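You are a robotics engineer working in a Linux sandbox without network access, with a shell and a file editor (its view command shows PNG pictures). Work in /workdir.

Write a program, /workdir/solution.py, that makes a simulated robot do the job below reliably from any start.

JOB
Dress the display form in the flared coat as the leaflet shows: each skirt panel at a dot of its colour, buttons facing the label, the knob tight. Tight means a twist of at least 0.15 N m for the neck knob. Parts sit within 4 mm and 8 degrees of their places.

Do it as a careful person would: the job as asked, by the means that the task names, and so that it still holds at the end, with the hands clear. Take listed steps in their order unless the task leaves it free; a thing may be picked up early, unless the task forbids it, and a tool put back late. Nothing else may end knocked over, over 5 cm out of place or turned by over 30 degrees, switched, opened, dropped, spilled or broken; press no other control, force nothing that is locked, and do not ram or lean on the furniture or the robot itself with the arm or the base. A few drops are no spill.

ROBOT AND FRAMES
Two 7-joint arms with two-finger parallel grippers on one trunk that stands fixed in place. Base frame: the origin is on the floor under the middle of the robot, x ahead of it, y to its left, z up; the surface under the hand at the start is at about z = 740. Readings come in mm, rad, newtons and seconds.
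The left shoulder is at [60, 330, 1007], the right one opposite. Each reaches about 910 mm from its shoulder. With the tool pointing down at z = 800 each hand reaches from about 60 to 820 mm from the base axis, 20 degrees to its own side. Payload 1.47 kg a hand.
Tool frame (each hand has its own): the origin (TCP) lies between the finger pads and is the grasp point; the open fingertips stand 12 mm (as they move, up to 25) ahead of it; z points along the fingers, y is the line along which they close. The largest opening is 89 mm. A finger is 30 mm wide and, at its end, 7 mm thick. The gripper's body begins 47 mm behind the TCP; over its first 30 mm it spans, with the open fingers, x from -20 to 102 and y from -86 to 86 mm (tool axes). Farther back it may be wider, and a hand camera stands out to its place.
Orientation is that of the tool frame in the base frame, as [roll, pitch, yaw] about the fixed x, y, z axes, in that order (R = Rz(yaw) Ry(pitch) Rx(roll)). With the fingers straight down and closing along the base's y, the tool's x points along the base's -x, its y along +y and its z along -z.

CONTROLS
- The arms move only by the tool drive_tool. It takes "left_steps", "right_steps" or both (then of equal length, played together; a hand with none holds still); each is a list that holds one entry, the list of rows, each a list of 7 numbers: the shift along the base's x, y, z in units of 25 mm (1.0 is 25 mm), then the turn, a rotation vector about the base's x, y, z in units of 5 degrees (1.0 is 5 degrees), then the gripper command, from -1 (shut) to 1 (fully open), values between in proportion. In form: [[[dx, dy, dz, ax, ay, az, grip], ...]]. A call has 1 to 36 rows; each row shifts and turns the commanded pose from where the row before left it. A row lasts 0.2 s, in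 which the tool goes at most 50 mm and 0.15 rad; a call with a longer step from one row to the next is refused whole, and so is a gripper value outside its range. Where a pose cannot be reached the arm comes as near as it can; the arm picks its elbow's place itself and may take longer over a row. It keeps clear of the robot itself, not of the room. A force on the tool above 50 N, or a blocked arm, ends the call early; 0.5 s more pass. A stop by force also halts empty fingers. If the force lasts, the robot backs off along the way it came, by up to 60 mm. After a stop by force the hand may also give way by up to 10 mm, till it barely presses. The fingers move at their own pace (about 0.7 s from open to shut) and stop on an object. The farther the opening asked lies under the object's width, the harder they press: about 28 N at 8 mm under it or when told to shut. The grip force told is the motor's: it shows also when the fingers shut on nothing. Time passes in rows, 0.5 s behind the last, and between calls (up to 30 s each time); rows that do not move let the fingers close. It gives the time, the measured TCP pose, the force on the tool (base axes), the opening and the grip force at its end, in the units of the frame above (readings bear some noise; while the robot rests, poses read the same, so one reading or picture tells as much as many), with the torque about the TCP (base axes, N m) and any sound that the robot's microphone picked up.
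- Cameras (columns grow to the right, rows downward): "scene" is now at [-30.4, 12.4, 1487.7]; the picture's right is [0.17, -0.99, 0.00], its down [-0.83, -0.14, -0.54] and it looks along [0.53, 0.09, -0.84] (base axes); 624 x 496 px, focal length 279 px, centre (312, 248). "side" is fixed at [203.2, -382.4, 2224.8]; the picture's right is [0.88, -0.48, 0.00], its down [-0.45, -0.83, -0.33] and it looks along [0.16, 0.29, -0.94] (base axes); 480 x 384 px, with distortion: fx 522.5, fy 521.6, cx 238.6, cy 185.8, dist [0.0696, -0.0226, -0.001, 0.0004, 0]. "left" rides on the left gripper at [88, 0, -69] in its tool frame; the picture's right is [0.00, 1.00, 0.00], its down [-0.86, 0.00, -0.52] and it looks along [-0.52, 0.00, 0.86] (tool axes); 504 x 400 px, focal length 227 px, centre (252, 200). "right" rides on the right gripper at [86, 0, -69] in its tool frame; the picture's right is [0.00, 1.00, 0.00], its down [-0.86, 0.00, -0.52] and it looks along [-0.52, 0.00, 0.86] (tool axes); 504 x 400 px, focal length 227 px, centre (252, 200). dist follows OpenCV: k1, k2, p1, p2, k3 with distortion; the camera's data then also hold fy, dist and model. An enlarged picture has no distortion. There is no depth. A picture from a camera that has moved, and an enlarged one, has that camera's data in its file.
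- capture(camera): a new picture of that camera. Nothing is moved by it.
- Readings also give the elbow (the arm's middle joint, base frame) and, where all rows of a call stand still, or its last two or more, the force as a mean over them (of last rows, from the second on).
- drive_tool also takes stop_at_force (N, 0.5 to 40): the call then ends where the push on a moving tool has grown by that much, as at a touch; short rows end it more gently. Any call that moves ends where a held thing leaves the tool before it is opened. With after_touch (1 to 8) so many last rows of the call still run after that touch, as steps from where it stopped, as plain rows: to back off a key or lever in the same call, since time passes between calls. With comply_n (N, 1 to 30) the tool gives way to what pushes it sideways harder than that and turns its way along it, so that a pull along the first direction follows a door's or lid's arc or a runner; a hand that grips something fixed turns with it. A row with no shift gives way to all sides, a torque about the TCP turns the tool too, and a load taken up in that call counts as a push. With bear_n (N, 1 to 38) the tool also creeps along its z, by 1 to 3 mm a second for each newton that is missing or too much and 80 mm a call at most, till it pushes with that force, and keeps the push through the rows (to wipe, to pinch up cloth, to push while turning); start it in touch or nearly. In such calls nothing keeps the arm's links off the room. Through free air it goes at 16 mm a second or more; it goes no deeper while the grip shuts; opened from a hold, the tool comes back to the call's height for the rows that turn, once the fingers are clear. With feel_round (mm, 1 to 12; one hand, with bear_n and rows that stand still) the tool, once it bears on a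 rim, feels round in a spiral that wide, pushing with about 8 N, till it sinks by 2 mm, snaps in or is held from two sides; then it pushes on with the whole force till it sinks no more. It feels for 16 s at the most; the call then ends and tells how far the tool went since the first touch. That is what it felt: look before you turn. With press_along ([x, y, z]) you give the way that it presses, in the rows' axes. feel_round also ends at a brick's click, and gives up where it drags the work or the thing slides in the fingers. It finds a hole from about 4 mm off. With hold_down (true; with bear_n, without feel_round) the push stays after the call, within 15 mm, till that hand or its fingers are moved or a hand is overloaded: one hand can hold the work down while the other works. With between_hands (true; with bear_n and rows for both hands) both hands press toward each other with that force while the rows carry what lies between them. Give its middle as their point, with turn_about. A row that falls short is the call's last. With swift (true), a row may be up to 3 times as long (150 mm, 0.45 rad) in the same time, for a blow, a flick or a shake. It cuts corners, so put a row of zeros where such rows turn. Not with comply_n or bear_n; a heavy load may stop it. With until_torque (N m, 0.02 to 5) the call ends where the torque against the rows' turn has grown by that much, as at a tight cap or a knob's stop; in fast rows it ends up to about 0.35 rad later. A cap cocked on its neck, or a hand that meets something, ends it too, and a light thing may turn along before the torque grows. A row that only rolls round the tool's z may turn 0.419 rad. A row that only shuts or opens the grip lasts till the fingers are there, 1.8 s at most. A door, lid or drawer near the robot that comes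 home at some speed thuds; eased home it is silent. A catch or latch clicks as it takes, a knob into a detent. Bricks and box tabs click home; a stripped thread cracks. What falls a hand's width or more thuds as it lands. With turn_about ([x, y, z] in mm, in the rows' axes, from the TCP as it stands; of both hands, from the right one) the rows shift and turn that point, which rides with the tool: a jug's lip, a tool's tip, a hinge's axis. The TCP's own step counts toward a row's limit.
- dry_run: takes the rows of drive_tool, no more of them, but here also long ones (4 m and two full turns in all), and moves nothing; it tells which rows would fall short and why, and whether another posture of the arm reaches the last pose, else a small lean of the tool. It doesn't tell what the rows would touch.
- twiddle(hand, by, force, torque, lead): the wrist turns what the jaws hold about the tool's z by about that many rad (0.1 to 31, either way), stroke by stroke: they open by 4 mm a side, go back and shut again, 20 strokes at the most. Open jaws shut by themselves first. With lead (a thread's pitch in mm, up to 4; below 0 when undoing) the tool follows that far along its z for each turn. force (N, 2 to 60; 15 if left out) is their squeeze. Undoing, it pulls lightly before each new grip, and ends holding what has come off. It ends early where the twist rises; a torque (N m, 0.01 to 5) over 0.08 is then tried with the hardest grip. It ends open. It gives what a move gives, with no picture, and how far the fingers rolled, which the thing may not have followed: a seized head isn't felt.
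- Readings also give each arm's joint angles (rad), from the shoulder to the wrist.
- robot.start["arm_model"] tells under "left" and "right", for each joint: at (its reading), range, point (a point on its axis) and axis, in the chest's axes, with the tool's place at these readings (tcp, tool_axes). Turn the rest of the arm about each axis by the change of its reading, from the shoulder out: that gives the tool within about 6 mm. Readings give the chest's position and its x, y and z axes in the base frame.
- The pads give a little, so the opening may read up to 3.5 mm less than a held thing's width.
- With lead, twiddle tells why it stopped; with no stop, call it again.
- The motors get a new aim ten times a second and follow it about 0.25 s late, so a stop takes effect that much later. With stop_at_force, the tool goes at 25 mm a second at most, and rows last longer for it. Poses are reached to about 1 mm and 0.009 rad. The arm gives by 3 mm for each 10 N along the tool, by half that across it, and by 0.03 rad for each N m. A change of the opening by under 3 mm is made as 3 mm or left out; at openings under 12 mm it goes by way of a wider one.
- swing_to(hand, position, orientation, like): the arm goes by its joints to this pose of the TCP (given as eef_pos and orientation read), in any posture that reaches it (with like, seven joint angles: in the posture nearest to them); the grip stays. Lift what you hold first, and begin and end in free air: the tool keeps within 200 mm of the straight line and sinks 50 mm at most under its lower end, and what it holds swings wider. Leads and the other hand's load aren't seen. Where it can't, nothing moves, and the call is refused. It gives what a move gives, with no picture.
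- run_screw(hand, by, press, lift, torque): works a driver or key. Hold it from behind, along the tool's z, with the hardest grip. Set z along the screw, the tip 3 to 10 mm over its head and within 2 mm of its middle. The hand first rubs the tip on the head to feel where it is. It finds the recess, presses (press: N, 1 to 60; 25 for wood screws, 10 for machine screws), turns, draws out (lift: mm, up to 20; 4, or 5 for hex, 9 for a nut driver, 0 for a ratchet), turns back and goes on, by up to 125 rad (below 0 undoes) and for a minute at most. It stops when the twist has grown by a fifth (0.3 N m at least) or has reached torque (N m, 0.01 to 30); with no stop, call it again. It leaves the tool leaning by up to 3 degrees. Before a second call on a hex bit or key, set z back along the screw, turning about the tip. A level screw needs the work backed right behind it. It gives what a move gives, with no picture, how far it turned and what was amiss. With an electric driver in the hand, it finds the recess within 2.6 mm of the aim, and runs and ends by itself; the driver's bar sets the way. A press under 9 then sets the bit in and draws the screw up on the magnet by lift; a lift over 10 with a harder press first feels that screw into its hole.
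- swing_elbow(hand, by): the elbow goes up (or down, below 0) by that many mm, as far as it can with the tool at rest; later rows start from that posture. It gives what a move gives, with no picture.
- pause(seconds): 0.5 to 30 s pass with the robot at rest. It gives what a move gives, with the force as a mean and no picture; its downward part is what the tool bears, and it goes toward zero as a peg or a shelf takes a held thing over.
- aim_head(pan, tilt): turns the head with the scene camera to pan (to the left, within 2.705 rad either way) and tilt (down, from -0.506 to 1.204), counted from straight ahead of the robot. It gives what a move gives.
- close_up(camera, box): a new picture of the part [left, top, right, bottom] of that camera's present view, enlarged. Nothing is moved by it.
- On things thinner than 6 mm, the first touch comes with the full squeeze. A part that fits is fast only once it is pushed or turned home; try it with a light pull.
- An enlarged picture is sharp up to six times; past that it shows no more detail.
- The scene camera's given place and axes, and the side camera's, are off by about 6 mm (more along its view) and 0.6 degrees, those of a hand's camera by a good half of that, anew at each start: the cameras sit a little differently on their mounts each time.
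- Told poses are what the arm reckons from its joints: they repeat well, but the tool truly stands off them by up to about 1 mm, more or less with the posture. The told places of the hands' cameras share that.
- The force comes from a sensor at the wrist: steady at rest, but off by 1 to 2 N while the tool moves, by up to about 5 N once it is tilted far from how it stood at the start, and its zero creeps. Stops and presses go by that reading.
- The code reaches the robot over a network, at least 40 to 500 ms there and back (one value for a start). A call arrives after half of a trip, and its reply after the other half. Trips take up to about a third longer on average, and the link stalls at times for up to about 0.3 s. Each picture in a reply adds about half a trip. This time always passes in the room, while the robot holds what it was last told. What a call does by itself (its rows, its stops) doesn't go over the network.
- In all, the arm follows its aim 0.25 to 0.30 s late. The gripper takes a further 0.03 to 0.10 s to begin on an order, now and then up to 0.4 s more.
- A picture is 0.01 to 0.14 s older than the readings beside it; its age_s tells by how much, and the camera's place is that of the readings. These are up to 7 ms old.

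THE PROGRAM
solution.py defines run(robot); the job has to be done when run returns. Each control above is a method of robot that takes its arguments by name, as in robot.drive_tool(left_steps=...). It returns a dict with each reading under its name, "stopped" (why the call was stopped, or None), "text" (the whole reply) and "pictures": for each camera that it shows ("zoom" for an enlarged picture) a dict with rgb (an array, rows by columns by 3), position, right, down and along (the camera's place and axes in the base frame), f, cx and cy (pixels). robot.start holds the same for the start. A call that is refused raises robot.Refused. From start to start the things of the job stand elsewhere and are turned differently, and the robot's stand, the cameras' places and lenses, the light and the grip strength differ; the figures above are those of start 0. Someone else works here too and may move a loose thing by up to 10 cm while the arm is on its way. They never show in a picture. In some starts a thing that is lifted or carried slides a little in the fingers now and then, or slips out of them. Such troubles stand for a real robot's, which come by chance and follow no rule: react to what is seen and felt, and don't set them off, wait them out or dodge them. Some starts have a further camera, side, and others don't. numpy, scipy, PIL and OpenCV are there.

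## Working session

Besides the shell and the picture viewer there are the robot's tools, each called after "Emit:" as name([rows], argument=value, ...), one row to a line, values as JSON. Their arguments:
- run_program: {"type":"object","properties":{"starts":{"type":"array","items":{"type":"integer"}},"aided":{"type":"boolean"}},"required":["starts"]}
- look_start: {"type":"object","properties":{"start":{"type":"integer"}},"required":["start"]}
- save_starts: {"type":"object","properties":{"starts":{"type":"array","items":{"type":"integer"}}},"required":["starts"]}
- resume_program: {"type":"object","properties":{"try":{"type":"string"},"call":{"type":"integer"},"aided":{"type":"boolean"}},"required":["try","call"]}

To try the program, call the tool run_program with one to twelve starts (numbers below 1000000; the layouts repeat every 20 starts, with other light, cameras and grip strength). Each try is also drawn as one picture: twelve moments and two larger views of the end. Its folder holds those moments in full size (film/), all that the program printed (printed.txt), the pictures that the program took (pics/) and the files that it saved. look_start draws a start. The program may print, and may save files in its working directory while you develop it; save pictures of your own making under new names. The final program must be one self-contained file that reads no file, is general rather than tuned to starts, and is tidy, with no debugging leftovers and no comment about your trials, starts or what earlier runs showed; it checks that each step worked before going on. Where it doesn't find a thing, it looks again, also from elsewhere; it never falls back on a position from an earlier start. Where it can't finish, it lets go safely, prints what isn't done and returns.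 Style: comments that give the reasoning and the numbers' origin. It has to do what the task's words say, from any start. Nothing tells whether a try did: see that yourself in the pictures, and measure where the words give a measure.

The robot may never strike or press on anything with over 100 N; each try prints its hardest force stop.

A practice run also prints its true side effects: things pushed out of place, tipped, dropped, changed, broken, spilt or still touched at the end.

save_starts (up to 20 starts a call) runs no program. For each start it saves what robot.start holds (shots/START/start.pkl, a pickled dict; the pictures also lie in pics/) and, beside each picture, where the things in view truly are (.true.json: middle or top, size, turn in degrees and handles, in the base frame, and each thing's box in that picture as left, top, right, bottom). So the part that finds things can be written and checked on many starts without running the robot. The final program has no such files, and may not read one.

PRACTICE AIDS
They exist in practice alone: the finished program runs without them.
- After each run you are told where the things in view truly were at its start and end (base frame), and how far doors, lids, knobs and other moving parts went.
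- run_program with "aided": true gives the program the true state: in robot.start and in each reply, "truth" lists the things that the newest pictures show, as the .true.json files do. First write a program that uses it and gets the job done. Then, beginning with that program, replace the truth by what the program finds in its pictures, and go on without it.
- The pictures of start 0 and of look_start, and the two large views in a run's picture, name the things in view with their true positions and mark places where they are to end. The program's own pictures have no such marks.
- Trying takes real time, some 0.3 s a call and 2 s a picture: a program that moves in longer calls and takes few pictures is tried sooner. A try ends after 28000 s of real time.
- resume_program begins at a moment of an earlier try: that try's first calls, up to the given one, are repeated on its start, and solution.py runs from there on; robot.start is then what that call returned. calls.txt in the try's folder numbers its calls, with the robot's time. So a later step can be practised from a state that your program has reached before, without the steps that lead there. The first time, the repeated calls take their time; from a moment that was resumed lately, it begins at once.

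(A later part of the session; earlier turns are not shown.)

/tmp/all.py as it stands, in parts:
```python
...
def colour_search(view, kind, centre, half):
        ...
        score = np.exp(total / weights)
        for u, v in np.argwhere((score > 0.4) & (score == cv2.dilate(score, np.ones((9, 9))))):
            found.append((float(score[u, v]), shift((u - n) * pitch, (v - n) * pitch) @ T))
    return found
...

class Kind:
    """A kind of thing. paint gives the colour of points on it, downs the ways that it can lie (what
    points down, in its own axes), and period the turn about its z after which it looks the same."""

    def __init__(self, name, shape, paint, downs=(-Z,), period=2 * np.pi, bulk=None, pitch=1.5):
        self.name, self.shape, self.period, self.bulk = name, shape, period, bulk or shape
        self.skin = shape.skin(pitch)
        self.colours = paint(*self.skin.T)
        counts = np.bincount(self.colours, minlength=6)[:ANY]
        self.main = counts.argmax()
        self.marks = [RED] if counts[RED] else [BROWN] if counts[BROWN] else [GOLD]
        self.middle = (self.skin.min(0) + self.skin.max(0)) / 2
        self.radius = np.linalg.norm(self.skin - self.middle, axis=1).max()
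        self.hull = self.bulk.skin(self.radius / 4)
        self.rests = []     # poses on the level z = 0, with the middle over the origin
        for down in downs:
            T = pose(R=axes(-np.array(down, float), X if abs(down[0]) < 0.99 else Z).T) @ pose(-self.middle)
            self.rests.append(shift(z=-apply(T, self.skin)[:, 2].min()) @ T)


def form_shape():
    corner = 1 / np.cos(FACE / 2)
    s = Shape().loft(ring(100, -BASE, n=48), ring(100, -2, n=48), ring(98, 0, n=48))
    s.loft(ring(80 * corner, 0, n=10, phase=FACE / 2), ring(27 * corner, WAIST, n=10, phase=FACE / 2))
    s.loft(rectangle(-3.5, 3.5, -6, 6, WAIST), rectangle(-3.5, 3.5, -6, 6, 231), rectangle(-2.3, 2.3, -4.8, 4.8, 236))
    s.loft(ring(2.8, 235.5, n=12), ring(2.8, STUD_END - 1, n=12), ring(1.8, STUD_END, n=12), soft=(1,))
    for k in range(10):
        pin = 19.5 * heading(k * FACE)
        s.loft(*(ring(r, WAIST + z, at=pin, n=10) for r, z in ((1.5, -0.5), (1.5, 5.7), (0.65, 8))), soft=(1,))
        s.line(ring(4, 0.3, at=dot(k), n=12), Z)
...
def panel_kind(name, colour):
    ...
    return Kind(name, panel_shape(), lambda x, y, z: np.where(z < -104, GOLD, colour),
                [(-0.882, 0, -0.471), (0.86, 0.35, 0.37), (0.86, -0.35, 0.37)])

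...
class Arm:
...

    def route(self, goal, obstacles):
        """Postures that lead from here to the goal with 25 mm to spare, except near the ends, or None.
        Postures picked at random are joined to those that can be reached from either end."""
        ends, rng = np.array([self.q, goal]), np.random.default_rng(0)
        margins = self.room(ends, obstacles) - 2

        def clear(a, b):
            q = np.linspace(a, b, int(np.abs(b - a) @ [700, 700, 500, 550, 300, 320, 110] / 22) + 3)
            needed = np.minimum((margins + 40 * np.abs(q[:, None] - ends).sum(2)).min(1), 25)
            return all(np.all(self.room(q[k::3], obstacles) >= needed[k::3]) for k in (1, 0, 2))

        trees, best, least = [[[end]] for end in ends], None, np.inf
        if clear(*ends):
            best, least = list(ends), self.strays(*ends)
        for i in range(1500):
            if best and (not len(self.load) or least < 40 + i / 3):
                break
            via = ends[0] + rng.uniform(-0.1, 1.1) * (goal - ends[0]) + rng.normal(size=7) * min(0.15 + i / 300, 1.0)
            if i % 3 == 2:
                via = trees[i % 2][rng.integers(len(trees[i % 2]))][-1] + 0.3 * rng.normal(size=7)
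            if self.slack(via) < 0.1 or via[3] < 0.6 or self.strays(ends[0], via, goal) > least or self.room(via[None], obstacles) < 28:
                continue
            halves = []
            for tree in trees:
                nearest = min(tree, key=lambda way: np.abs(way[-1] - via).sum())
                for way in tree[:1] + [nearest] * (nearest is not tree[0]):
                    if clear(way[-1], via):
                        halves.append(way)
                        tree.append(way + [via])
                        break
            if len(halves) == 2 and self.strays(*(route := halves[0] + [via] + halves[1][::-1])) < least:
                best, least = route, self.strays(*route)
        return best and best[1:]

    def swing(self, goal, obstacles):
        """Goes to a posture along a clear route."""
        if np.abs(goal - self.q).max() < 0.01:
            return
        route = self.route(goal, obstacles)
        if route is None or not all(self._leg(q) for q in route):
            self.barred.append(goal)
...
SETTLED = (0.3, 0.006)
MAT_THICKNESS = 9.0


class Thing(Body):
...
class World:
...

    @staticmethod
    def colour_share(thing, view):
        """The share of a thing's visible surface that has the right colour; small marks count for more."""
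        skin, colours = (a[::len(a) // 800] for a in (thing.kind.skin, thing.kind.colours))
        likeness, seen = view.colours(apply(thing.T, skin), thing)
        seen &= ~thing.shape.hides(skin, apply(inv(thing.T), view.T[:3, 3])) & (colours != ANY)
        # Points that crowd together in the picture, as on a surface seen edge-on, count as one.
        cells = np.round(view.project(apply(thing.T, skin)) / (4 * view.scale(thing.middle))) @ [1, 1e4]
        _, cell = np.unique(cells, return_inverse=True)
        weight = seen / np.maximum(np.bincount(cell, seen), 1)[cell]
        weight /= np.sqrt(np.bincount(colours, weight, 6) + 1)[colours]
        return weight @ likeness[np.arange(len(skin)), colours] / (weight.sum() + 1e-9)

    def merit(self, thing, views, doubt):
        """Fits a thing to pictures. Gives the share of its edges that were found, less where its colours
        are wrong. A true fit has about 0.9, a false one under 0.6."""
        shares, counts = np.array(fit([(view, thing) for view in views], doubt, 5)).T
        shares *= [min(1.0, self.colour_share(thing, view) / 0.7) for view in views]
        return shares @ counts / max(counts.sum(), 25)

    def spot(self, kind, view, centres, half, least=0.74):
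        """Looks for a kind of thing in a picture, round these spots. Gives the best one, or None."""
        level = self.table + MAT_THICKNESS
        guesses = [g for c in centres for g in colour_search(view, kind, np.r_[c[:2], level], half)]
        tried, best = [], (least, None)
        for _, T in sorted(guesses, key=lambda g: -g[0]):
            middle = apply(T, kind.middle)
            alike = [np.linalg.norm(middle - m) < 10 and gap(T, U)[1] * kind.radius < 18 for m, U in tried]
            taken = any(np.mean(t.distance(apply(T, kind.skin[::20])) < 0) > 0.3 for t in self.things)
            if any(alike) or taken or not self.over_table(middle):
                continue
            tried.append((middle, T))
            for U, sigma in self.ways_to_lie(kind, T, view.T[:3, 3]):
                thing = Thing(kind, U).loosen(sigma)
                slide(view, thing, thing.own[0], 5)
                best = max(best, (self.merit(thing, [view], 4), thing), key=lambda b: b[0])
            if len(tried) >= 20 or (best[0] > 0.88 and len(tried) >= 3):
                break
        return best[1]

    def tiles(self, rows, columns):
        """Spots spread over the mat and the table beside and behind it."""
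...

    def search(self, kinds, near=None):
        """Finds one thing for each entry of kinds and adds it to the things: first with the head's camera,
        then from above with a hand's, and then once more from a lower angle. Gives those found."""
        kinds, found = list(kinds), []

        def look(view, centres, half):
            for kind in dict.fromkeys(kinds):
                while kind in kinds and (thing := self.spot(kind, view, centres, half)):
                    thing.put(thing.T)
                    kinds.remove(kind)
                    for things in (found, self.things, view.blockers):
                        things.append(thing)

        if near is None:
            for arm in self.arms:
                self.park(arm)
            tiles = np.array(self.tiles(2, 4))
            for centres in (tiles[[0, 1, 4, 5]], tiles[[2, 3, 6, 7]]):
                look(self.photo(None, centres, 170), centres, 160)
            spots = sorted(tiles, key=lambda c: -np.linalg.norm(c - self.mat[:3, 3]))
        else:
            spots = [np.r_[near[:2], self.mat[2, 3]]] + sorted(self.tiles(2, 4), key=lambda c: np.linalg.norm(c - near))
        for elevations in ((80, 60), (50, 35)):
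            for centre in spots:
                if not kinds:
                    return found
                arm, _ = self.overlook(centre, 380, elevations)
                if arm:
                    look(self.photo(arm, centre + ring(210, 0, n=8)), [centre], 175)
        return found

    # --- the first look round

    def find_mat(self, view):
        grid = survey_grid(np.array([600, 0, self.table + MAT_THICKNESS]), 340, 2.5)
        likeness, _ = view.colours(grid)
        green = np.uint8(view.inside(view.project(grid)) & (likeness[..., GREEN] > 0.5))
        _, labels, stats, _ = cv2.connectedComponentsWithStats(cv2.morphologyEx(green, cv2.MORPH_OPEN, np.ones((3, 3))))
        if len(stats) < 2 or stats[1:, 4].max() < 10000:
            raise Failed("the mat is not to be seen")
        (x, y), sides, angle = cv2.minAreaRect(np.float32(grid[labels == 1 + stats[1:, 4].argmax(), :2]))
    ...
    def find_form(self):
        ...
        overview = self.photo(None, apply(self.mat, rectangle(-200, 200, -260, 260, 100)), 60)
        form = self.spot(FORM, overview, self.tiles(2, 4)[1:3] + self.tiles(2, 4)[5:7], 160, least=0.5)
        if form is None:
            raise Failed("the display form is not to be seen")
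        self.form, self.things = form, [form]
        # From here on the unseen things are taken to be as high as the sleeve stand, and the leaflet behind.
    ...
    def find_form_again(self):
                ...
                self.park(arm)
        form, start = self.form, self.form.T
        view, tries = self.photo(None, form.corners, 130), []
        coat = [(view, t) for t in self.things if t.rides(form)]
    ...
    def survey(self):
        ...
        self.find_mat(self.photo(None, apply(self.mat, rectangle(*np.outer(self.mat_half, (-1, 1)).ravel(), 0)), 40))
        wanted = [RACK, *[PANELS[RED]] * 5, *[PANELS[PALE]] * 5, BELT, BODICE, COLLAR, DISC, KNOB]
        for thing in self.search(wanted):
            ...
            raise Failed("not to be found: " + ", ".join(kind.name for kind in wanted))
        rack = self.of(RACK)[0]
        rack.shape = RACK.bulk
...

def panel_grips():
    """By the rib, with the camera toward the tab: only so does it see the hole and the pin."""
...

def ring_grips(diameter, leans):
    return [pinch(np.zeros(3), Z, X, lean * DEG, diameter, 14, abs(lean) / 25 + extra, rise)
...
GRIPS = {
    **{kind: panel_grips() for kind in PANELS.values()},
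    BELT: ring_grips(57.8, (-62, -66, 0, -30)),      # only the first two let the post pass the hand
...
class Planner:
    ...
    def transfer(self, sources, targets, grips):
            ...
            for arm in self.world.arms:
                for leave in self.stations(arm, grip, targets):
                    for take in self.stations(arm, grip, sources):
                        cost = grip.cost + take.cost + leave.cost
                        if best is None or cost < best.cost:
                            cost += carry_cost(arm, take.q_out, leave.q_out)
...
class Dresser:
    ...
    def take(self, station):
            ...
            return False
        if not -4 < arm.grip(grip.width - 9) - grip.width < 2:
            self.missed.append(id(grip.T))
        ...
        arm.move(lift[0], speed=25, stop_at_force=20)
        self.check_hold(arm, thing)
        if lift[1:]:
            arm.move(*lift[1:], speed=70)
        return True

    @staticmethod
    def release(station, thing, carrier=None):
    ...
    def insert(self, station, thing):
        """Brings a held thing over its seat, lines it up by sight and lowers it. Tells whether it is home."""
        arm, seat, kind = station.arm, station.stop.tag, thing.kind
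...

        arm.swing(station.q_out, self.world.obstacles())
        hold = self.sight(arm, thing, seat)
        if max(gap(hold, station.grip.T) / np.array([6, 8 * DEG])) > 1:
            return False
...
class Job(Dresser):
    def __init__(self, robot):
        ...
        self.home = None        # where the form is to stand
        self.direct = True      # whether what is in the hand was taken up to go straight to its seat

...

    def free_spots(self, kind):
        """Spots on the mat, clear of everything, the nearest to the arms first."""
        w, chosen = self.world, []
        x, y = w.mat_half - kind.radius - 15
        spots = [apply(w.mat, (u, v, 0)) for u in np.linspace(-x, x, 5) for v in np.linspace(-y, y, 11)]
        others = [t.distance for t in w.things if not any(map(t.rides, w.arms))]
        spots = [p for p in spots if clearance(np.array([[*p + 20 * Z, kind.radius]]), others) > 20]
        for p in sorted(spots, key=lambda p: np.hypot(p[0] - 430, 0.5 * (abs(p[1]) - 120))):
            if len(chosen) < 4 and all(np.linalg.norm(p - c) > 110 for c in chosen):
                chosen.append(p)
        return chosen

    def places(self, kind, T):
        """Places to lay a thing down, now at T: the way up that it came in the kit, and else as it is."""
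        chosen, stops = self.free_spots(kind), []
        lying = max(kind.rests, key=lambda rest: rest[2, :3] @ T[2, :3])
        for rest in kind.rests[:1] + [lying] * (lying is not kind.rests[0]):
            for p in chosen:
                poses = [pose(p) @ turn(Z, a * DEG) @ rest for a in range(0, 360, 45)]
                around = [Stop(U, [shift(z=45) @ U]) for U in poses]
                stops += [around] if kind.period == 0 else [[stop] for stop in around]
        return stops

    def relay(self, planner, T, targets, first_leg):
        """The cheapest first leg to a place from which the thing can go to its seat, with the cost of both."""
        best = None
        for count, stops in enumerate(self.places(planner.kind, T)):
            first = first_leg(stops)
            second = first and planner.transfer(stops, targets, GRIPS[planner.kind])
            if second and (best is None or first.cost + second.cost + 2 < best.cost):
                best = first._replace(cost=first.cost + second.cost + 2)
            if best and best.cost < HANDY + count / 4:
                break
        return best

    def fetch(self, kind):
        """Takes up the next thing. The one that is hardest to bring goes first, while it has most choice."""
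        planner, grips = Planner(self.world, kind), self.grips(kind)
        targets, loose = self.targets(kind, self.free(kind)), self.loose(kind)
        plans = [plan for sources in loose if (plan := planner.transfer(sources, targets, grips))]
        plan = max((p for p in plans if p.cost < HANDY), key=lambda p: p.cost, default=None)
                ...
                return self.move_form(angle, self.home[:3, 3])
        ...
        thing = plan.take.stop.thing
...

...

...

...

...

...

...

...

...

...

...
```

```bash
cd /workdir && cp -r src /tmp/src_ctx5 && cat > /tmp/e.py <<'E'
exec(open('/workdir/dev/ed.py').read())
# ---- vision
sub(B,"""        for u, v in np.argwhere((score > 0.4) & (score == cv2.dilate(score, np.ones((9, 9))))):
            found.append((float(score[u, v]), shift((u - n) * pitch, (v - n) * pitch) @ T))""",
"""        # What stands above the ground moves farther in the flattened picture than the thing does.
        step = pitch * (1 - 1.3 * (apply(T, kind.middle) - centre)[2] / (eye - centre)[2])
        for u, v in np.argwhere((score > 0.4) & (score == cv2.dilate(score, np.ones((9, 9))))):
            found.append((float(score[u, v]), shift((u - n) * step, (v - n) * step) @ T))""")
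# ---- parts
cut(C,"class Kind:","def form_shape",'''class Kind:
    """A kind of thing. paint gives the colour of points on it, downs the ways that it can lie (what
    points down, in its own axes; first as in the kit), tilts the angles about its y from which it tips
    into that first way, and period the turn about its z after which it looks the same."""

    def __init__(self, name, shape, paint, downs=(-Z,), tilts=(), period=2 * np.pi, bulk=None, pitch=1.5):
        self.name, self.shape, self.period, self.bulk = name, shape, period, bulk or shape
        self.skin = shape.skin(pitch)
        self.colours = paint(*self.skin.T)
        counts = np.bincount(self.colours, minlength=6)[:ANY]
        self.main = counts.argmax()
        self.marks = [RED] if counts[RED] else [BROWN] if counts[BROWN] else [GOLD]
        self.middle = (self.skin.min(0) + self.skin.max(0)) / 2
        self.radius = np.linalg.norm(self.skin - self.middle, axis=1).max()
        self.hull = self.bulk.skin(self.radius / 4)
        self.rests = [self.resting(down) for down in downs]
        self.tips = [self.resting(spin(tilt * DEG * Y) @ downs[0]) for tilt in tilts]

    def resting(self, down):
        """Its pose on the level z = 0, with its middle over the origin."""
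        T = pose(R=axes(-np.array(down, float), Y).T) @ pose(-self.middle)
        return shift(z=-apply(T, self.skin)[:, 2].min()) @ T if abs(unit(down)[1]) < 0.9 else self._on_side(down)

    def lying(self, T):
        """The way of lying that is nearest to the pose T."""
        return max(self.rests, key=lambda rest: rest[2, :3] @ T[2, :3])


''')
sub(C,"""        T = pose(R=axes(-np.array(down, float), Y).T) @ pose(-self.middle)
        return shift(z=-apply(T, self.skin)[:, 2].min()) @ T if abs(unit(down)[1]) < 0.9 else self._on_side(down)
""","""        T = pose(R=axes(-np.array(down, float), X if abs(unit(down)[0]) < 0.99 else Z).T) @ pose(-self.middle)
        return shift(z=-apply(T, self.skin)[:, 2].min()) @ T
""")
sub(C,"""[(-0.882, 0, -0.471), (0.86, 0.35, 0.37), (0.86, -0.35, 0.37)])""","""[(-0.882, 0, -0.471), (0.86, 0.35, 0.37), (0.86, -0.35, 0.37)], (-45, -60, -72))""")
# ---- arm
cut(D,"    def route(self, goal, obstacles):","    def swing(",'''    def route(self, goal, obstacles):
        """Postures that lead from here to the goal with 25 mm to spare (14 if need be), except near the
        ends, or None. Postures above the ends, and then some picked at random between them, are joined
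        to those that can be reached from either end."""
        ends, rng = np.array([self.q, goal]), np.random.default_rng(0)
        margins, spare = self.room(ends, obstacles) - 3, 25

        def clear(a, b):
            q = np.linspace(a, b, int(np.abs(b - a) @ [700, 700, 500, 550, 300, 320, 110] / 22) + 3)
            needed = np.minimum((margins + 20 * np.abs(q[:, None] - ends).sum(2)).min(1), spare)
            return all(np.all(self.room(q[k::3], obstacles) >= needed[k::3]) for k in (1, 0, 2))

        trees, best, least = [[[end]] for end in ends], None, np.inf
        if clear(*ends):
            best, least = list(ends), self.strays(*ends)
        above = [self.follow(end, [shift(z=rise) @ self.tool_at(end)], [], self.other.q) for rise in (60, 130, 220) for end in ends]
        anchors = [q for q in above if q is not None] + list(ends)
        for i in range(1000):
            if best and (not len(self.load) or least < 40 + i / 3):
                break
            spare = 25 if i < 200 else 14
            a, b = rng.choice(anchors, 2)
            via = a + rng.uniform(-0.1, 1.1) * (b - a) + rng.normal(size=7) * min(0.1 + i / 600, 1.0)
            if i % 200 < len(anchors) - 2:
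                via = anchors[i % 200]
            elif i % 3 == 2:
                via = trees[i % 2][rng.integers(len(trees[i % 2]))][-1] + 0.3 * rng.normal(size=7)
            if self.slack(via) < 0.06 or via[3] < 0.6 or self.strays(ends[0], via, goal) > least or self.room(via[None], obstacles) < spare:
                continue
            halves = []
            for tree in trees:
                nearest = min(tree, key=lambda way: np.abs(way[-1] - via).sum())
                for way in tree[:1] + [nearest] * (nearest is not tree[0]):
                    if clear(way[-1], via):
                        halves.append(way)
                        tree.append(way + [via])
                        break
            if len(halves) == 2 and self.strays(*(route := halves[0] + [via] + halves[1][::-1])) < least:
                best, least = route, self.strays(*route)
        return best and best[1:]

''')
# ---- world
sub(E,"""MAT_THICKNESS = 9.0

""","""ASKEW = (10, 0.3)
MAT_THICKNESS = 9.0

# What a picture seems to show at one spot: the ways that a thing may lie there, the likeliest first.
Sighting = namedtuple("Sighting", "merit things view")

""")
cut(E,"    def spot(self, kind, view","    def tiles(",'''    @staticmethod
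    def evidence(merit, thing, views):
        """The plain back of a panel fits the outline of its front as well, so of two fits the better is
        the one that explains more edges. The way that a thing lies in the kit is a little likelier."""
        count = sum(len(view.outline(thing)[0]) for view in views)
        return (merit - 0.3) * count ** 0.4 * (1.1 if thing.kind.lying(thing.T) is thing.kind.rests[0] else 1)

    def taken(self, kind, T):
        return any(np.mean(t.distance(apply(T, kind.skin[::20])) < 0) > 0.3 for t in self.things)

    def sighting(self, kind, view, spot):
        """Fits a kind of thing to the picture at one spot, in each way that it can lie."""
        tried, fits = [], []
        for _, T in sorted(colour_search(view, kind, np.r_[spot[:2], self.mat[2, 3]], 25), key=lambda g: -g[0]):
            alike = [U for U in tried if kind.lying(U) is kind.lying(T)]
            if len(alike) < 3 and all(max(gap(T, U) * np.array([1, kind.radius])) > 15 for U in alike):
                tried.append(T)
                for U, sigma in self.ways_to_lie(kind, T, view.T[:3, 3]):
                    thing = Thing(kind, U).loosen(sigma)
                    slide(view, thing, thing.own[0], 5)
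                    fits.append((self.merit(thing, [view], 4), thing))
        fits.sort(key=lambda f: -self.evidence(*f, [view]))
        return Sighting(fits[0][0] if fits else 0, [thing for _, thing in fits[:5]], view)

    def sightings(self, kind, view, centres, half, count=1):
        """Looks for so many things of a kind in a picture, round these spots. Gives all that may be one."""
        guesses = [g for c in centres for g in colour_search(view, kind, np.r_[c[:2], self.mat[2, 3]], half)]
        tried, found = [], []
        for _, T in sorted(guesses, key=lambda g: -g[0]):
            spot = apply(T, kind.middle)
            if all(np.linalg.norm(spot - s) > 30 for s in tried) and self.over_table(spot) and not self.taken(kind, T):
                tried.append(spot)
                found.append(self.sighting(kind, view, spot))
                if len(found) >= count + 6 or sum(s.merit > 0.86 for s in found) >= count:
                    break
        return [s for s in found if s.merit > 0.3]

    def second_look(self, sighting):
        """Looks at the spot from nearby and from another side. Two pictures also give the pose of a thing
        that leans on something: the best fit so far is jolted and fitted again. Gives the thing, or None."""
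        kind, spot, views = sighting.things[0].kind, sighting.things[0].middle, [sighting.view]
        arm, _ = self.overlook(spot, 230, (55, 70, 40), avoid=unit(views[0].T[:3, 3] - spot))
        guesses = [thing.T for thing in sighting.things]
        if arm:
            views.append(self.photo(arm, spot + ring(kind.radius, 0, n=8), 35))
            guesses += [thing.T for thing in self.sighting(kind, views[1], spot).things]
        rng, best = np.random.default_rng(0), (-np.inf, 0, None)
        for i in range(len(guesses) + 50):
            if i < len(guesses):
                thing = Thing(kind, guesses[i]).loosen(TIPPED)
            elif arm and best[1] < 0.84:
                T = (best[2].T if i % 2 else guesses[rng.integers(len(guesses))]) @ pose(kind.middle)
                T = T @ pose(rng.normal(0, 6, 3), spin(rng.normal(0, 10 / kind.radius, 3))) @ pose(-kind.middle)
                thing = Thing(kind, T).loosen(ASKEW)
                slide(views[i // 2 % 2], thing, thing.own[0], 8)
            else:
                break
            merit = self.merit(thing, views, 6)
            best = max(best, (self.evidence(merit, thing, views), merit, thing), key=lambda b: b[0])
        return best[2] if best[1] > 0.68 else None

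''')
cut(E,"    def search(self, kinds, near=None):","    # --- the first look round",'''    def search(self, kinds, near=None):
        """Finds one thing for each entry of kinds and adds it to the things: first with the head's camera,
        then from above with a hand's, and then once more from a lower angle. Gives the kinds not found."""
        missing = list(kinds)

        def add(thing, views):
            if thing and not self.taken(thing.kind, thing.T):
                thing.put(thing.T)
                missing.remove(thing.kind)
                for things in (self.things, *(view.blockers for view in views)):
                    things.append(thing)

        def look(pictures, half):
            views, doubtful = [view for view, _ in pictures], []
            for kind in dict.fromkeys(missing):
                seen = [s for view, centres in pictures for s in self.sightings(kind, view, centres, half, missing.count(kind))]
                for sighting in sorted(seen, key=lambda s: -s.merit):
                    # One picture will do for a thing that lies untouched, the way that the kit is laid out.
                    thing = sighting.things[0]
                    if near is None and sighting.merit > 0.74 and kind.lying(thing.T) is kind.rests[0] and kind in missing:
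                        add(thing, views)
                    else:
                        doubtful.append(sighting)
            looks = len(missing) + 1
            for sighting in sorted(doubtful, key=lambda s: -s.merit):
                thing = sighting.things[0]
                if looks and thing.kind in missing and not self.taken(thing.kind, thing.T):
                    looks -= 1
                    add(self.second_look(sighting), views)

        tiles = np.array(self.tiles(2, 4))
        if near is None:
            for arm in self.arms:
                self.park(arm)
            look([(self.photo(None, centres, 170), centres) for centres in (tiles[[0, 1, 4, 5]], tiles[[2, 3, 6, 7]])], 160)
            spots = sorted(tiles, key=lambda c: (c[0] > self.mat[0, 3], -abs(c[1] - self.mat[1, 3])))
        else:
            spots = [np.r_[near[:2], self.mat[2, 3]]] + sorted(tiles, key=lambda c: np.linalg.norm(c - near))
        for elevations in ((80, 60), (50, 35)):
            for centre in spots:
                if missing and (arm := self.overlook(centre, 380, elevations)[0]):
                    look([(self.photo(arm, centre + ring(210, 0, n=8)), [centre])], 175)
        return missing

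''')
sub(E,"""        form = self.spot(FORM, overview, self.tiles(2, 4)[1:3] + self.tiles(2, 4)[5:7], 160, least=0.5)
        if form is None:
            raise Failed("the display form is not to be seen")
""","""        seen = self.sightings(FORM, overview, self.tiles(2, 4)[1:3] + self.tiles(2, 4)[5:7], 160)
        if not seen:
            raise Failed("the display form is not to be seen")
        form = max(seen, key=lambda s: s.merit).things[0]
""")
cut(E,"        wanted = [RACK,","        rack = self.of(RACK)",'''        missing = self.search([RACK, *[PANELS[RED]] * 5, *[PANELS[PALE]] * 5, BELT, BODICE, COLLAR, DISC, KNOB])
        if missing:
            raise Failed("not to be found: " + ", ".join(kind.name for kind in missing))
''')
sub(E,"""        form, start = self.form, self.form.T
        view, tries""","""        form = self.form
        start = pose((*form.T[:2, 3], self.table + MAT_THICKNESS + BASE)) @ turn(Z, yaw_of(form.T))
        view, tries""")
# ---- plan
sub(F,"""                for leave in self.stations(arm, grip, targets):
                    for take in self.stations(arm, grip, sources):
""","""                for take in self.stations(arm, grip, sources):
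                    for leave in self.stations(arm, grip, targets):
""")
cut(F,"def panel_grips():","def ring_grips",'''def panel_grips(kind):
    """By the rib, with the camera toward the tab: only so does it see the hole and the pin. One that
    lies rib down is taken by the edges of its narrow end, to be turned over."""
    out, slope = unit([1, 0, FLARE]), unit([-FLARE, 0, 1])
    grips = [pinch(np.array([9.83 - FLARE * z, 0, z]), out, slope, lean * DEG, 10.1, 14, abs(lean) / 25 + extra)
             for z, extra in ((-45, 0), (-75, 0.6)) for lean in (0, 15, 28, 40, -15, -30, -45)]
    for rest in kind.rests[1:]:
        up, plate = rest[2, :3], np.array([8.8 + 22 * FLARE, 0, -22])
        foot, along = plate - apply(rest, plate)[2] * up, slope - (slope @ up) * up
        grips += [pinch(foot, up, np.sign(lean) * along, lean * DEG, 24.5, 20, 3) for lean in (30, 20, -50, -62)]
    return grips


''')
sub(F,"kind: panel_grips() for","kind: panel_grips(kind) for")
# ---- handling
sub(G,"if not -4 < arm.grip(grip.width - 9) - grip.width < 2:","if not -4 < arm.grip(grip.width - 9) - grip.width < 1.5 + 0.1 * grip.width:")
sub(G,"""            self.check_hold(arm, thing)
            self.release(station, thing)

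    def screw""","""            self.check_hold(arm, thing)
            self.release(station, thing)
            if thing.kind.lying(stop.T)[2, :3] @ stop.T[2, :3] < 0.99:     # it was let go to tip over
                raise Astray(thing)

    def screw""")
# ---- job
cut(H,"    def free_spots(","    def fetch(",'''    def free_spots(self, kind):
        """Spots on the mat that are as clear of everything as can be had, and near the arms."""
        w, chosen = self.world, []
        x, y = w.mat_half - kind.radius - 10
        spots = np.array([apply(w.mat, (u, v, 0)) for u in np.linspace(-x, x, 9) for v in np.linspace(-y, y, 25)])
        others = [t.distance for t in w.things if not any(map(t.rides, w.arms))]
        room = clearance(np.column_stack([spots + 12 * Z, np.full(len(spots), kind.radius)])[:, None], others)
        cost = np.hypot(spots[:, 0] - 430, 0.5 * (np.abs(spots[:, 1]) - 120)) + 6 * np.clip(40 - room, 0, None)
        for p in spots[np.argsort(cost)]:
            if len(chosen) < 4 and all(np.linalg.norm(p - c) > 110 for c in chosen):
                chosen.append(p)
        return chosen

    def places(self, thing):
        """Places to lay a thing down: the way up that it came in the kit, tilted so that it tips into that
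        way, or else as it is. Each has a cost, which holds if no way is known from there to the seat."""
        kind, obstacles = thing.kind, self.world.obstacles(but=thing)[2:]
        rests, spots = [(kind.rests[0], 14)], self.free_spots(kind)
        if kind.lying(thing.T) is not kind.rests[0]:
            rests += [(T, 2 + i) for i, T in enumerate(kind.tips)] + [(kind.lying(thing.T), 25)]
        for rest, cost in rests:
            for p in spots:
                poses = [pose(p) @ turn(Z, a * DEG) @ rest for a in range(0, 360, 45)]
                hull = np.column_stack([kind.hull, np.zeros(len(kind.hull))])
                around = [Stop(U, [shift(z=45) @ U]) for U in poses if clearance(placed(hull, U), obstacles) > 10]
                for stops in [around] if kind.period == 0 else [[stop] for stop in around]:
                    yield stops, cost

    def relay(self, planner, thing, targets, first_leg):
        """The cheapest first leg to a place from which the thing can go to its seat, with the cost of both."""
        best = None
        for count, (stops, cost) in enumerate(self.places(thing)):
            if first := first_leg(stops):
                second = planner.transfer(stops, targets, GRIPS[thing.kind])
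                cost = first.cost + 2 + (second.cost if second else cost)
                best = first._replace(cost=cost) if best is None or cost < best.cost else best
            if best and best.cost < HANDY + count / 8:
                break
        return best

''')
cut(H,"            other = self.relay(planner, loose[0][0].T","        self.direct = plan",'''            other = self.relay(planner, loose[0][0].thing, targets, lambda stops: planner.transfer(loose[0], stops, grips))
            plan = other if other and other.cost < cost else plan
        if plan is None:
            raise Astray(loose[0][0].thing)     # it may not lie as it seemed to
''')
cut(H,"    def deliver(self, thing):","    # --- when something",'''    def deliver(self, thing):
        """Puts a held thing on the form or, if it cannot go there as it is held, lays it down."""
        w, arm, kind, planner = self.world, thing.carrier, thing.kind, Planner(self.world, thing.kind)
        self.check_hold(arm, thing)
        self.check_hold(arm, thing, self.views(arm, thing.corners))
        # A way that was just within reach for the grip as planned serves for a grip very like it.
        held, targets = self.grip._replace(T=inv(thing.T) @ arm.tool), self.targets(kind, self.free(kind))
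        grips = [held, self.grip] if max(gap(held.T, self.grip.T) / np.array([4, 6 * DEG])) < 1 else [held]

        def delivery(stops):
            return next(filter(None, (planner.delivery(arm, grip, stops) for grip in grips)), None)

        station = self.offers and delivery(targets)
        if not station:
            station = self.relay(planner, thing, targets, delivery)
            if station is None:
                raise Failed(f"there is no place to lay down the {kind.name}")
            return self.lay_down(station, thing)
        self.offers -= 1
        seat, slipped = station.stop.tag, False
        arm.swing(station.q_out, w.obstacles())
        try:
            if not self.insert(station, thing):
                return self.missed.append(id(self.grip.T))
        except Astray as trouble:
            if trouble.thing is not thing:
                raise
            slipped = True      # perhaps into its seat: the look that follows tells
            thing.put(seat.base.T @ seat.T, arm)
        thing.seat = seat
        if kind is KNOB and not slipped:
            self.screw(station, thing)
        else:
            self.release(station, thing, w.form)
            thing.sits = self.inspect(arm, thing) and kind is not KNOB

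''')
sub(G,"""        arm.swing(station.q_out, self.world.obstacles())
        hold = self.sight(arm, thing, seat)
        if max(gap(hold""","""        hold = self.sight(arm, thing, seat)
        if max(gap(hold""")
sub(G,'''"""Brings a held thing over its seat, lines it up by sight and lowers it. Tells whether it is home."""''','''"""Lines a held thing up over its seat by sight and lowers it. Tells whether it is home."""''')
sub(H,"        self.direct = True      # whether what is in the hand was taken up to go straight to its seat","        self.offers = 0         # how often what is in the hand may still be offered to its seat")
sub(H,"        self.direct = plan.leave.stop.tag is not None","        self.offers = 2 if plan.leave.stop.tag else 0")
cut(H,"    def find_again(self, thing):","    # --- the whole",'''    def find_again(self, thing):
        """Someone has moved a thing, or it has slipped from the hand."""
        w = self.world
        for arm in w.arms:
            if thing.carrier is arm:
                arm.load = np.zeros((0, 4))
                arm.grip(self.grip.opening)
                thing.put(thing.T)
        if thing is not w.form:
            w.things.remove(thing)
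        for arm in w.arms:
            self.back_off(arm)
        if thing is w.form:
            w.find_form_again()
        elif w.search([thing.kind], thing.middle):
            raise Failed(f"the {thing.kind.name} is not to be found again")

    def persist(self, step, done, tries):
        """Repeats a step till it is done, and makes good what goes wrong on the way."""
        failures = 0
        for _ in range(tries):
            try:
                if done():
                    return
                step()
            except Astray as trouble:
                print(f"Looking again: {trouble}.")
                self.find_again(trouble.thing)
            except Failed as trouble:
                print(f"Trying again: {trouble}.")
                failures += 1
                for arm in self.world.arms:
                    self.back_off(arm)
                if failures % 2 == 0 and (thing := self.held()):
                    self.set_aside(thing)
                    self.find_again(thing)
        if not done():
            raise Failed("it does not come right")

''')
sub(H,"""                     lambda: not self.free(kind), f"the {kind.name}")""","""                     lambda: not self.free(kind), 12 + 5 * KIT[kind])""")
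sub(H,"""                self.move_form(wrap(yaw_of(self.home) - yaw_of(w.form.T)), self.home[:3, 3])
""","""                self.persist(lambda: self.move_form(wrap(yaw_of(self.home) - yaw_of(w.form.T)), self.home[:3, 3]),
                             lambda: max(gap(w.form.T, self.home) / np.array([5, 3 * DEG])) < 1, 3)
""")
sub('dev/rec.py',"('Trying','Given'","('Trying','Given'")
E
python /tmp/e.py && cd dev && cat > /tmp/q.py <<'E'
exec(open('/workdir/dev/off.py').read());print=_b.print
import time
j=ck('/tmp/024_start48/ck0048.pkl');w=j.world;t=j.held();arm=t.carrier;kind=t.kind
P=Planner(w,kind);grip=GRIPS[kind][7]._replace(T=inv(t.T)@arm.tool)
tg=j.targets(kind,j.free(kind));ob=w.obstacles()
for s in P.stations(arm,grip,tg):
    t0=time.time();r=arm.route(s.q_out,ob)
    print(round(yaw_of(s.stop.T)/DEG),round(s.cost,1),round(carry_cost(arm,arm.q,s.q_out),1),s.q_out,r is not None and (len(r),round(arm.strays(arm.q,*r))),round(time.time()-t0,1))
print(j.free_spots(kind),len(list(j.places(t))))
for T in kind.tips:print(apply(T,[(0,0,0),(55,0,-120)]).round(0),T[2,:3])
E
python /tmp/q.py
```

```text
180 0.0 16.8 [-2.71 -0.3  -2.25  2.44 -1.68  1.26  2.56] False 33.1
180 0.0 1.4 [ 0.02  0.72  1.37  2.46 -1.89  1.67  2.48] (2, 111) 4.1
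108 0.0 1.1 [ 0.38  0.55 -0.3   2.53 -1.18 -1.24  0.14] (3, 186) 8.1
108 0.0 0.7 [-0.42  0.58  0.48  2.58 -1.25 -0.87 -0.05] (2, 96) 10.4
108 0.0 1.2 [-1.12  1.07  1.51  2.43  2.3  -0.04  2.71] (2, 158) 7.1
[array([414.99, 316.3 , 749.14]), array([ 391.23, -396.3 ,  749.14]), array([ 343.7 , -129.07,  749.14]), array([343.7 ,  49.07, 749.14])] 9
[[-48.   0.  98.]
 [ 39.   0.  -0.]] [0.29 0.   0.96]
[[-34.   0. 119.]
 [ 25.   0.   1.]] [0.03 0.   1.  ]
[[-21.   0. 131.]
 [ 12.   0.   3.]] [-0.18  0.    0.98]
```

```bash
cd /workdir/dev && cat > bench_survey.py <<'E'
exec(open('/workdir/dev/off.py').read());print=_b.print
import replay,time,json
def truth(n):
    T={}
    for f in glob.glob(f'/workdir/shots/{n}/pics/*.true.json'):
        for t in json.load(open(f))['things']:T[(t['name'],*t['centre'])]=t
    return list(T.values())
for run in sys.argv[1:]:
    cks=sorted(glob.glob(f'/workdir/runs/{run}/ck*.pkl')+glob.glob(f'/tmp/{run}/ck*.pkl'))
    if not cks:continue
    j=ck(cks[0]);w=j.world;n=int(run.split('start')[1])%20;tr=truth(n)
    f=open(f'/workdir/runs/{run}/log.pkl','rb');pickle.load(f);seq=[];pics=[]
    while len(pics)<2:
        c=pickle.load(f)
        if isinstance(c[2],str):continue
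        seq.append(c)
        if len(seq)>20 and all(s[1].get('camera')=='scene' for s in seq[-3:]):pics=seq[-2:]
        elif 'left_eef_pos' in c[2]:j.rig.now.update({k:v for k,v in c[2].items() if k!='pictures'})
    w.things=[w.form]
    views=[View(list(replay.unpack(p[2])['pictures'].values())[0],[Link(w.scene_camera.T,(1.5,.002))],w.blockers(),w.casts['scene']) for p in pics]
    it=iter(views);w.photo=lambda *a:next(it);w.park=lambda a:None;w.overlook=lambda *a,**k:(None,None)
    def sl(s):
        t=s.things[0];print('   doubtful',t.kind.name,round(s.merit,2),t.middle.round(0),t.T[2,:3].round(1));return None
    w.second_look=sl;t0=time.time()
    miss=w.search([RACK, *[PANELS[RED]] * 5, *[PANELS[PALE]] * 5, BELT, BODICE, COLLAR, DISC, KNOB])
    P=np.array([t['centre'] for t in tr])
    print(run,n,'missing',[k.name for k in miss],round(time.time()-t0),'s; errs',[(t.kind.name[:3],int(np.linalg.norm((P-t.middle)[:,:2],axis=1).min())) for t in w.things if t.kind not in(FORM,RACK,KNOB)],flush=True)
E
(python bench_survey.py 024_start40 024_start43 024_start54 024_start45 023_start20 023_start25 > /tmp/b1.txt 2>&1 & python bench_survey.py 024_start41 024_start48 024_start49 024_start57 023_start23 023_start28 > /tmp/b2.txt 2>&1; wait); cat /tmp/b1.txt /tmp/b2.txt
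```

```text
   doubtful bodice 0.64 [338. 471. 797.] [-0. -0.  1.]
   doubtful bodice 0.62 [840. 682. 788.] [-0. -0.  1.]
024_start40 0 missing ['bodice'] 49 s; errs [('red', 1), ('red', 1), ('red', 1), ('red', 1), ('red', 1), ('cre', 1), ('cre', 1), ('cre', 2), ('cre', 1), ('cre', 2), ('bel', 0), ('col', 1), ('nec', 2)]
   doubtful bodice 0.99 [536. 574. 767.] [ 1.  -0.1  0. ]
024_start43 3 missing ['bodice'] 48 s; errs [('red', 0), ('red', 0), ('red', 1), ('red', 1), ('red', 0), ('cre', 0), ('cre', 1), ('cre', 1), ('cre', 1), ('cre', 1), ('bel', 2), ('col', 1), ('nec', 1)]
024_start54 14 missing [] 34 s; errs [('red', 2), ('red', 0), ('red', 0), ('red', 0), ('red', 1), ('cre', 1), ('cre', 2), ('cre', 1), ('cre', 4), ('cre', 3), ('bel', 1), ('bod', 2), ('col', 1), ('nec', 1)]
024_start45 5 missing [] 24 s; errs [('red', 1), ('red', 1), ('red', 1), ('red', 1), ('red', 1), ('cre', 1), ('cre', 2), ('cre', 2), ('cre', 2), ('cre', 3), ('bel', 0), ('bod', 1), ('col', 1), ('nec', 1)]
   doubtful belt 0.68 [ 320. -312.  755.] [ 0. -0.  1.]
023_start20 0 missing ['belt'] 29 s; errs [('red', 1), ('red', 0), ('red', 1), ('red', 0), ('red', 1), ('cre', 1), ('cre', 1), ('cre', 1), ('cre', 2), ('cre', 1), ('bod', 1), ('col', 1), ('nec', 0)]
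023_start25 5 missing [] 25 s; errs [('red', 1), ('red', 0), ('red', 1), ('red', 1), ('red', 0), ('cre', 1), ('cre', 2), ('cre', 2), ('cre', 2), ('cre', 2), ('bel', 0), ('bod', 2), ('col', 0), ('nec', 1)]
024_start41 1 missing [] 59 s; errs [('red', 1), ('red', 0), ('red', 1), ('red', 1), ('red', 0), ('cre', 4), ('cre', 2), ('cre', 2), ('cre', 4), ('cre', 3), ('bel', 1), ('bod', 8), ('col', 0), ('nec', 0)]
024_start48 8 missing [] 41 s; errs [('red', 0), ('red', 1), ('red', 0), ('red', 0), ('red', 0), ('cre', 1), ('cre', 0), ('cre', 1), ('cre', 1), ('cre', 1), ('bel', 0), ('bod', 1), ('col', 0), ('nec', 1)]
   doubtful bodice 0.97 [838. 374. 764.] [0.9 0.4 0. ]
   doubtful bodice 0.53 [834. 340. 773.] [-1.  -0.2  0.2]
024_start49 9 missing ['bodice'] 32 s; errs [('red', 0), ('red', 1), ('red', 0), ('red', 0), ('red', 0), ('cre', 1), ('cre', 2), ('cre', 2), ('cre', 3), ('cre', 2), ('bel', 7), ('col', 5), ('nec', 1)]
024_start57 17 missing [] 28 s; errs [('red', 1), ('red', 0), ('red', 0), ('red', 1), ('red', 1), ('cre', 2), ('cre', 2), ('cre', 3), ('cre', 3), ('cre', 3), ('bel', 1), ('bod', 5), ('col', 0), ('nec', 2)]
   doubtful bodice 1.0 [536. 575. 767.] [ 1.  -0.1  0. ]
023_start23 3 missing ['bodice'] 28 s; errs [('red', 1), ('red', 1), ('red', 0), ('red', 1), ('red', 1), ('cre', 1), ('cre', 2), ('cre', 2), ('cre', 3), ('cre', 3), ('bel', 0), ('col', 0), ('nec', 3)]
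Traceback (most recent call last):
  File "/workdir/dev/bench_survey.py", line 12, in <module>
    f=open(f'/workdir/runs/{run}/log.pkl','rb');pickle.load(f);seq=[];pics=[]
FileNotFoundError: [Errno 2] No such file or directory: '/workdir/runs/023_start28/log.pkl'
```

```bash
cd /workdir && cat >> dev/dbg.py <<'E'
def _sl(self,r,s):
    t=s.things[0];print(f'[{self.rig.robot.n}] second look',t.kind.name,round(s.merit,2),t.middle.round(0),t.T[2,:3].round(2),'->',r and (r.middle.round(0),r.T[2,:3].round(2)),self._m[-1:],len(self._m))
    if r:_save(types.SimpleNamespace(world=types.SimpleNamespace(things=self.things+[r]),rig=self.rig),'second',self._vs,[r])
import types
_me=World.merit
def merit(self,thing,views,doubt):
    r=_me(self,thing,views,doubt);self._vs=views
    if len(views)==1:self._m=[]
    else:self._m=sorted(getattr(self,'_m',[])+[round(r,2)])
    return r
World.merit=merit
_wrap(World,'second_look',_sl)
E
dev/mk.sh abcdefgh dev/rec.py dev/dbg.py dev/t10.py && python -c "import solution"
```

```text
(no output)
```

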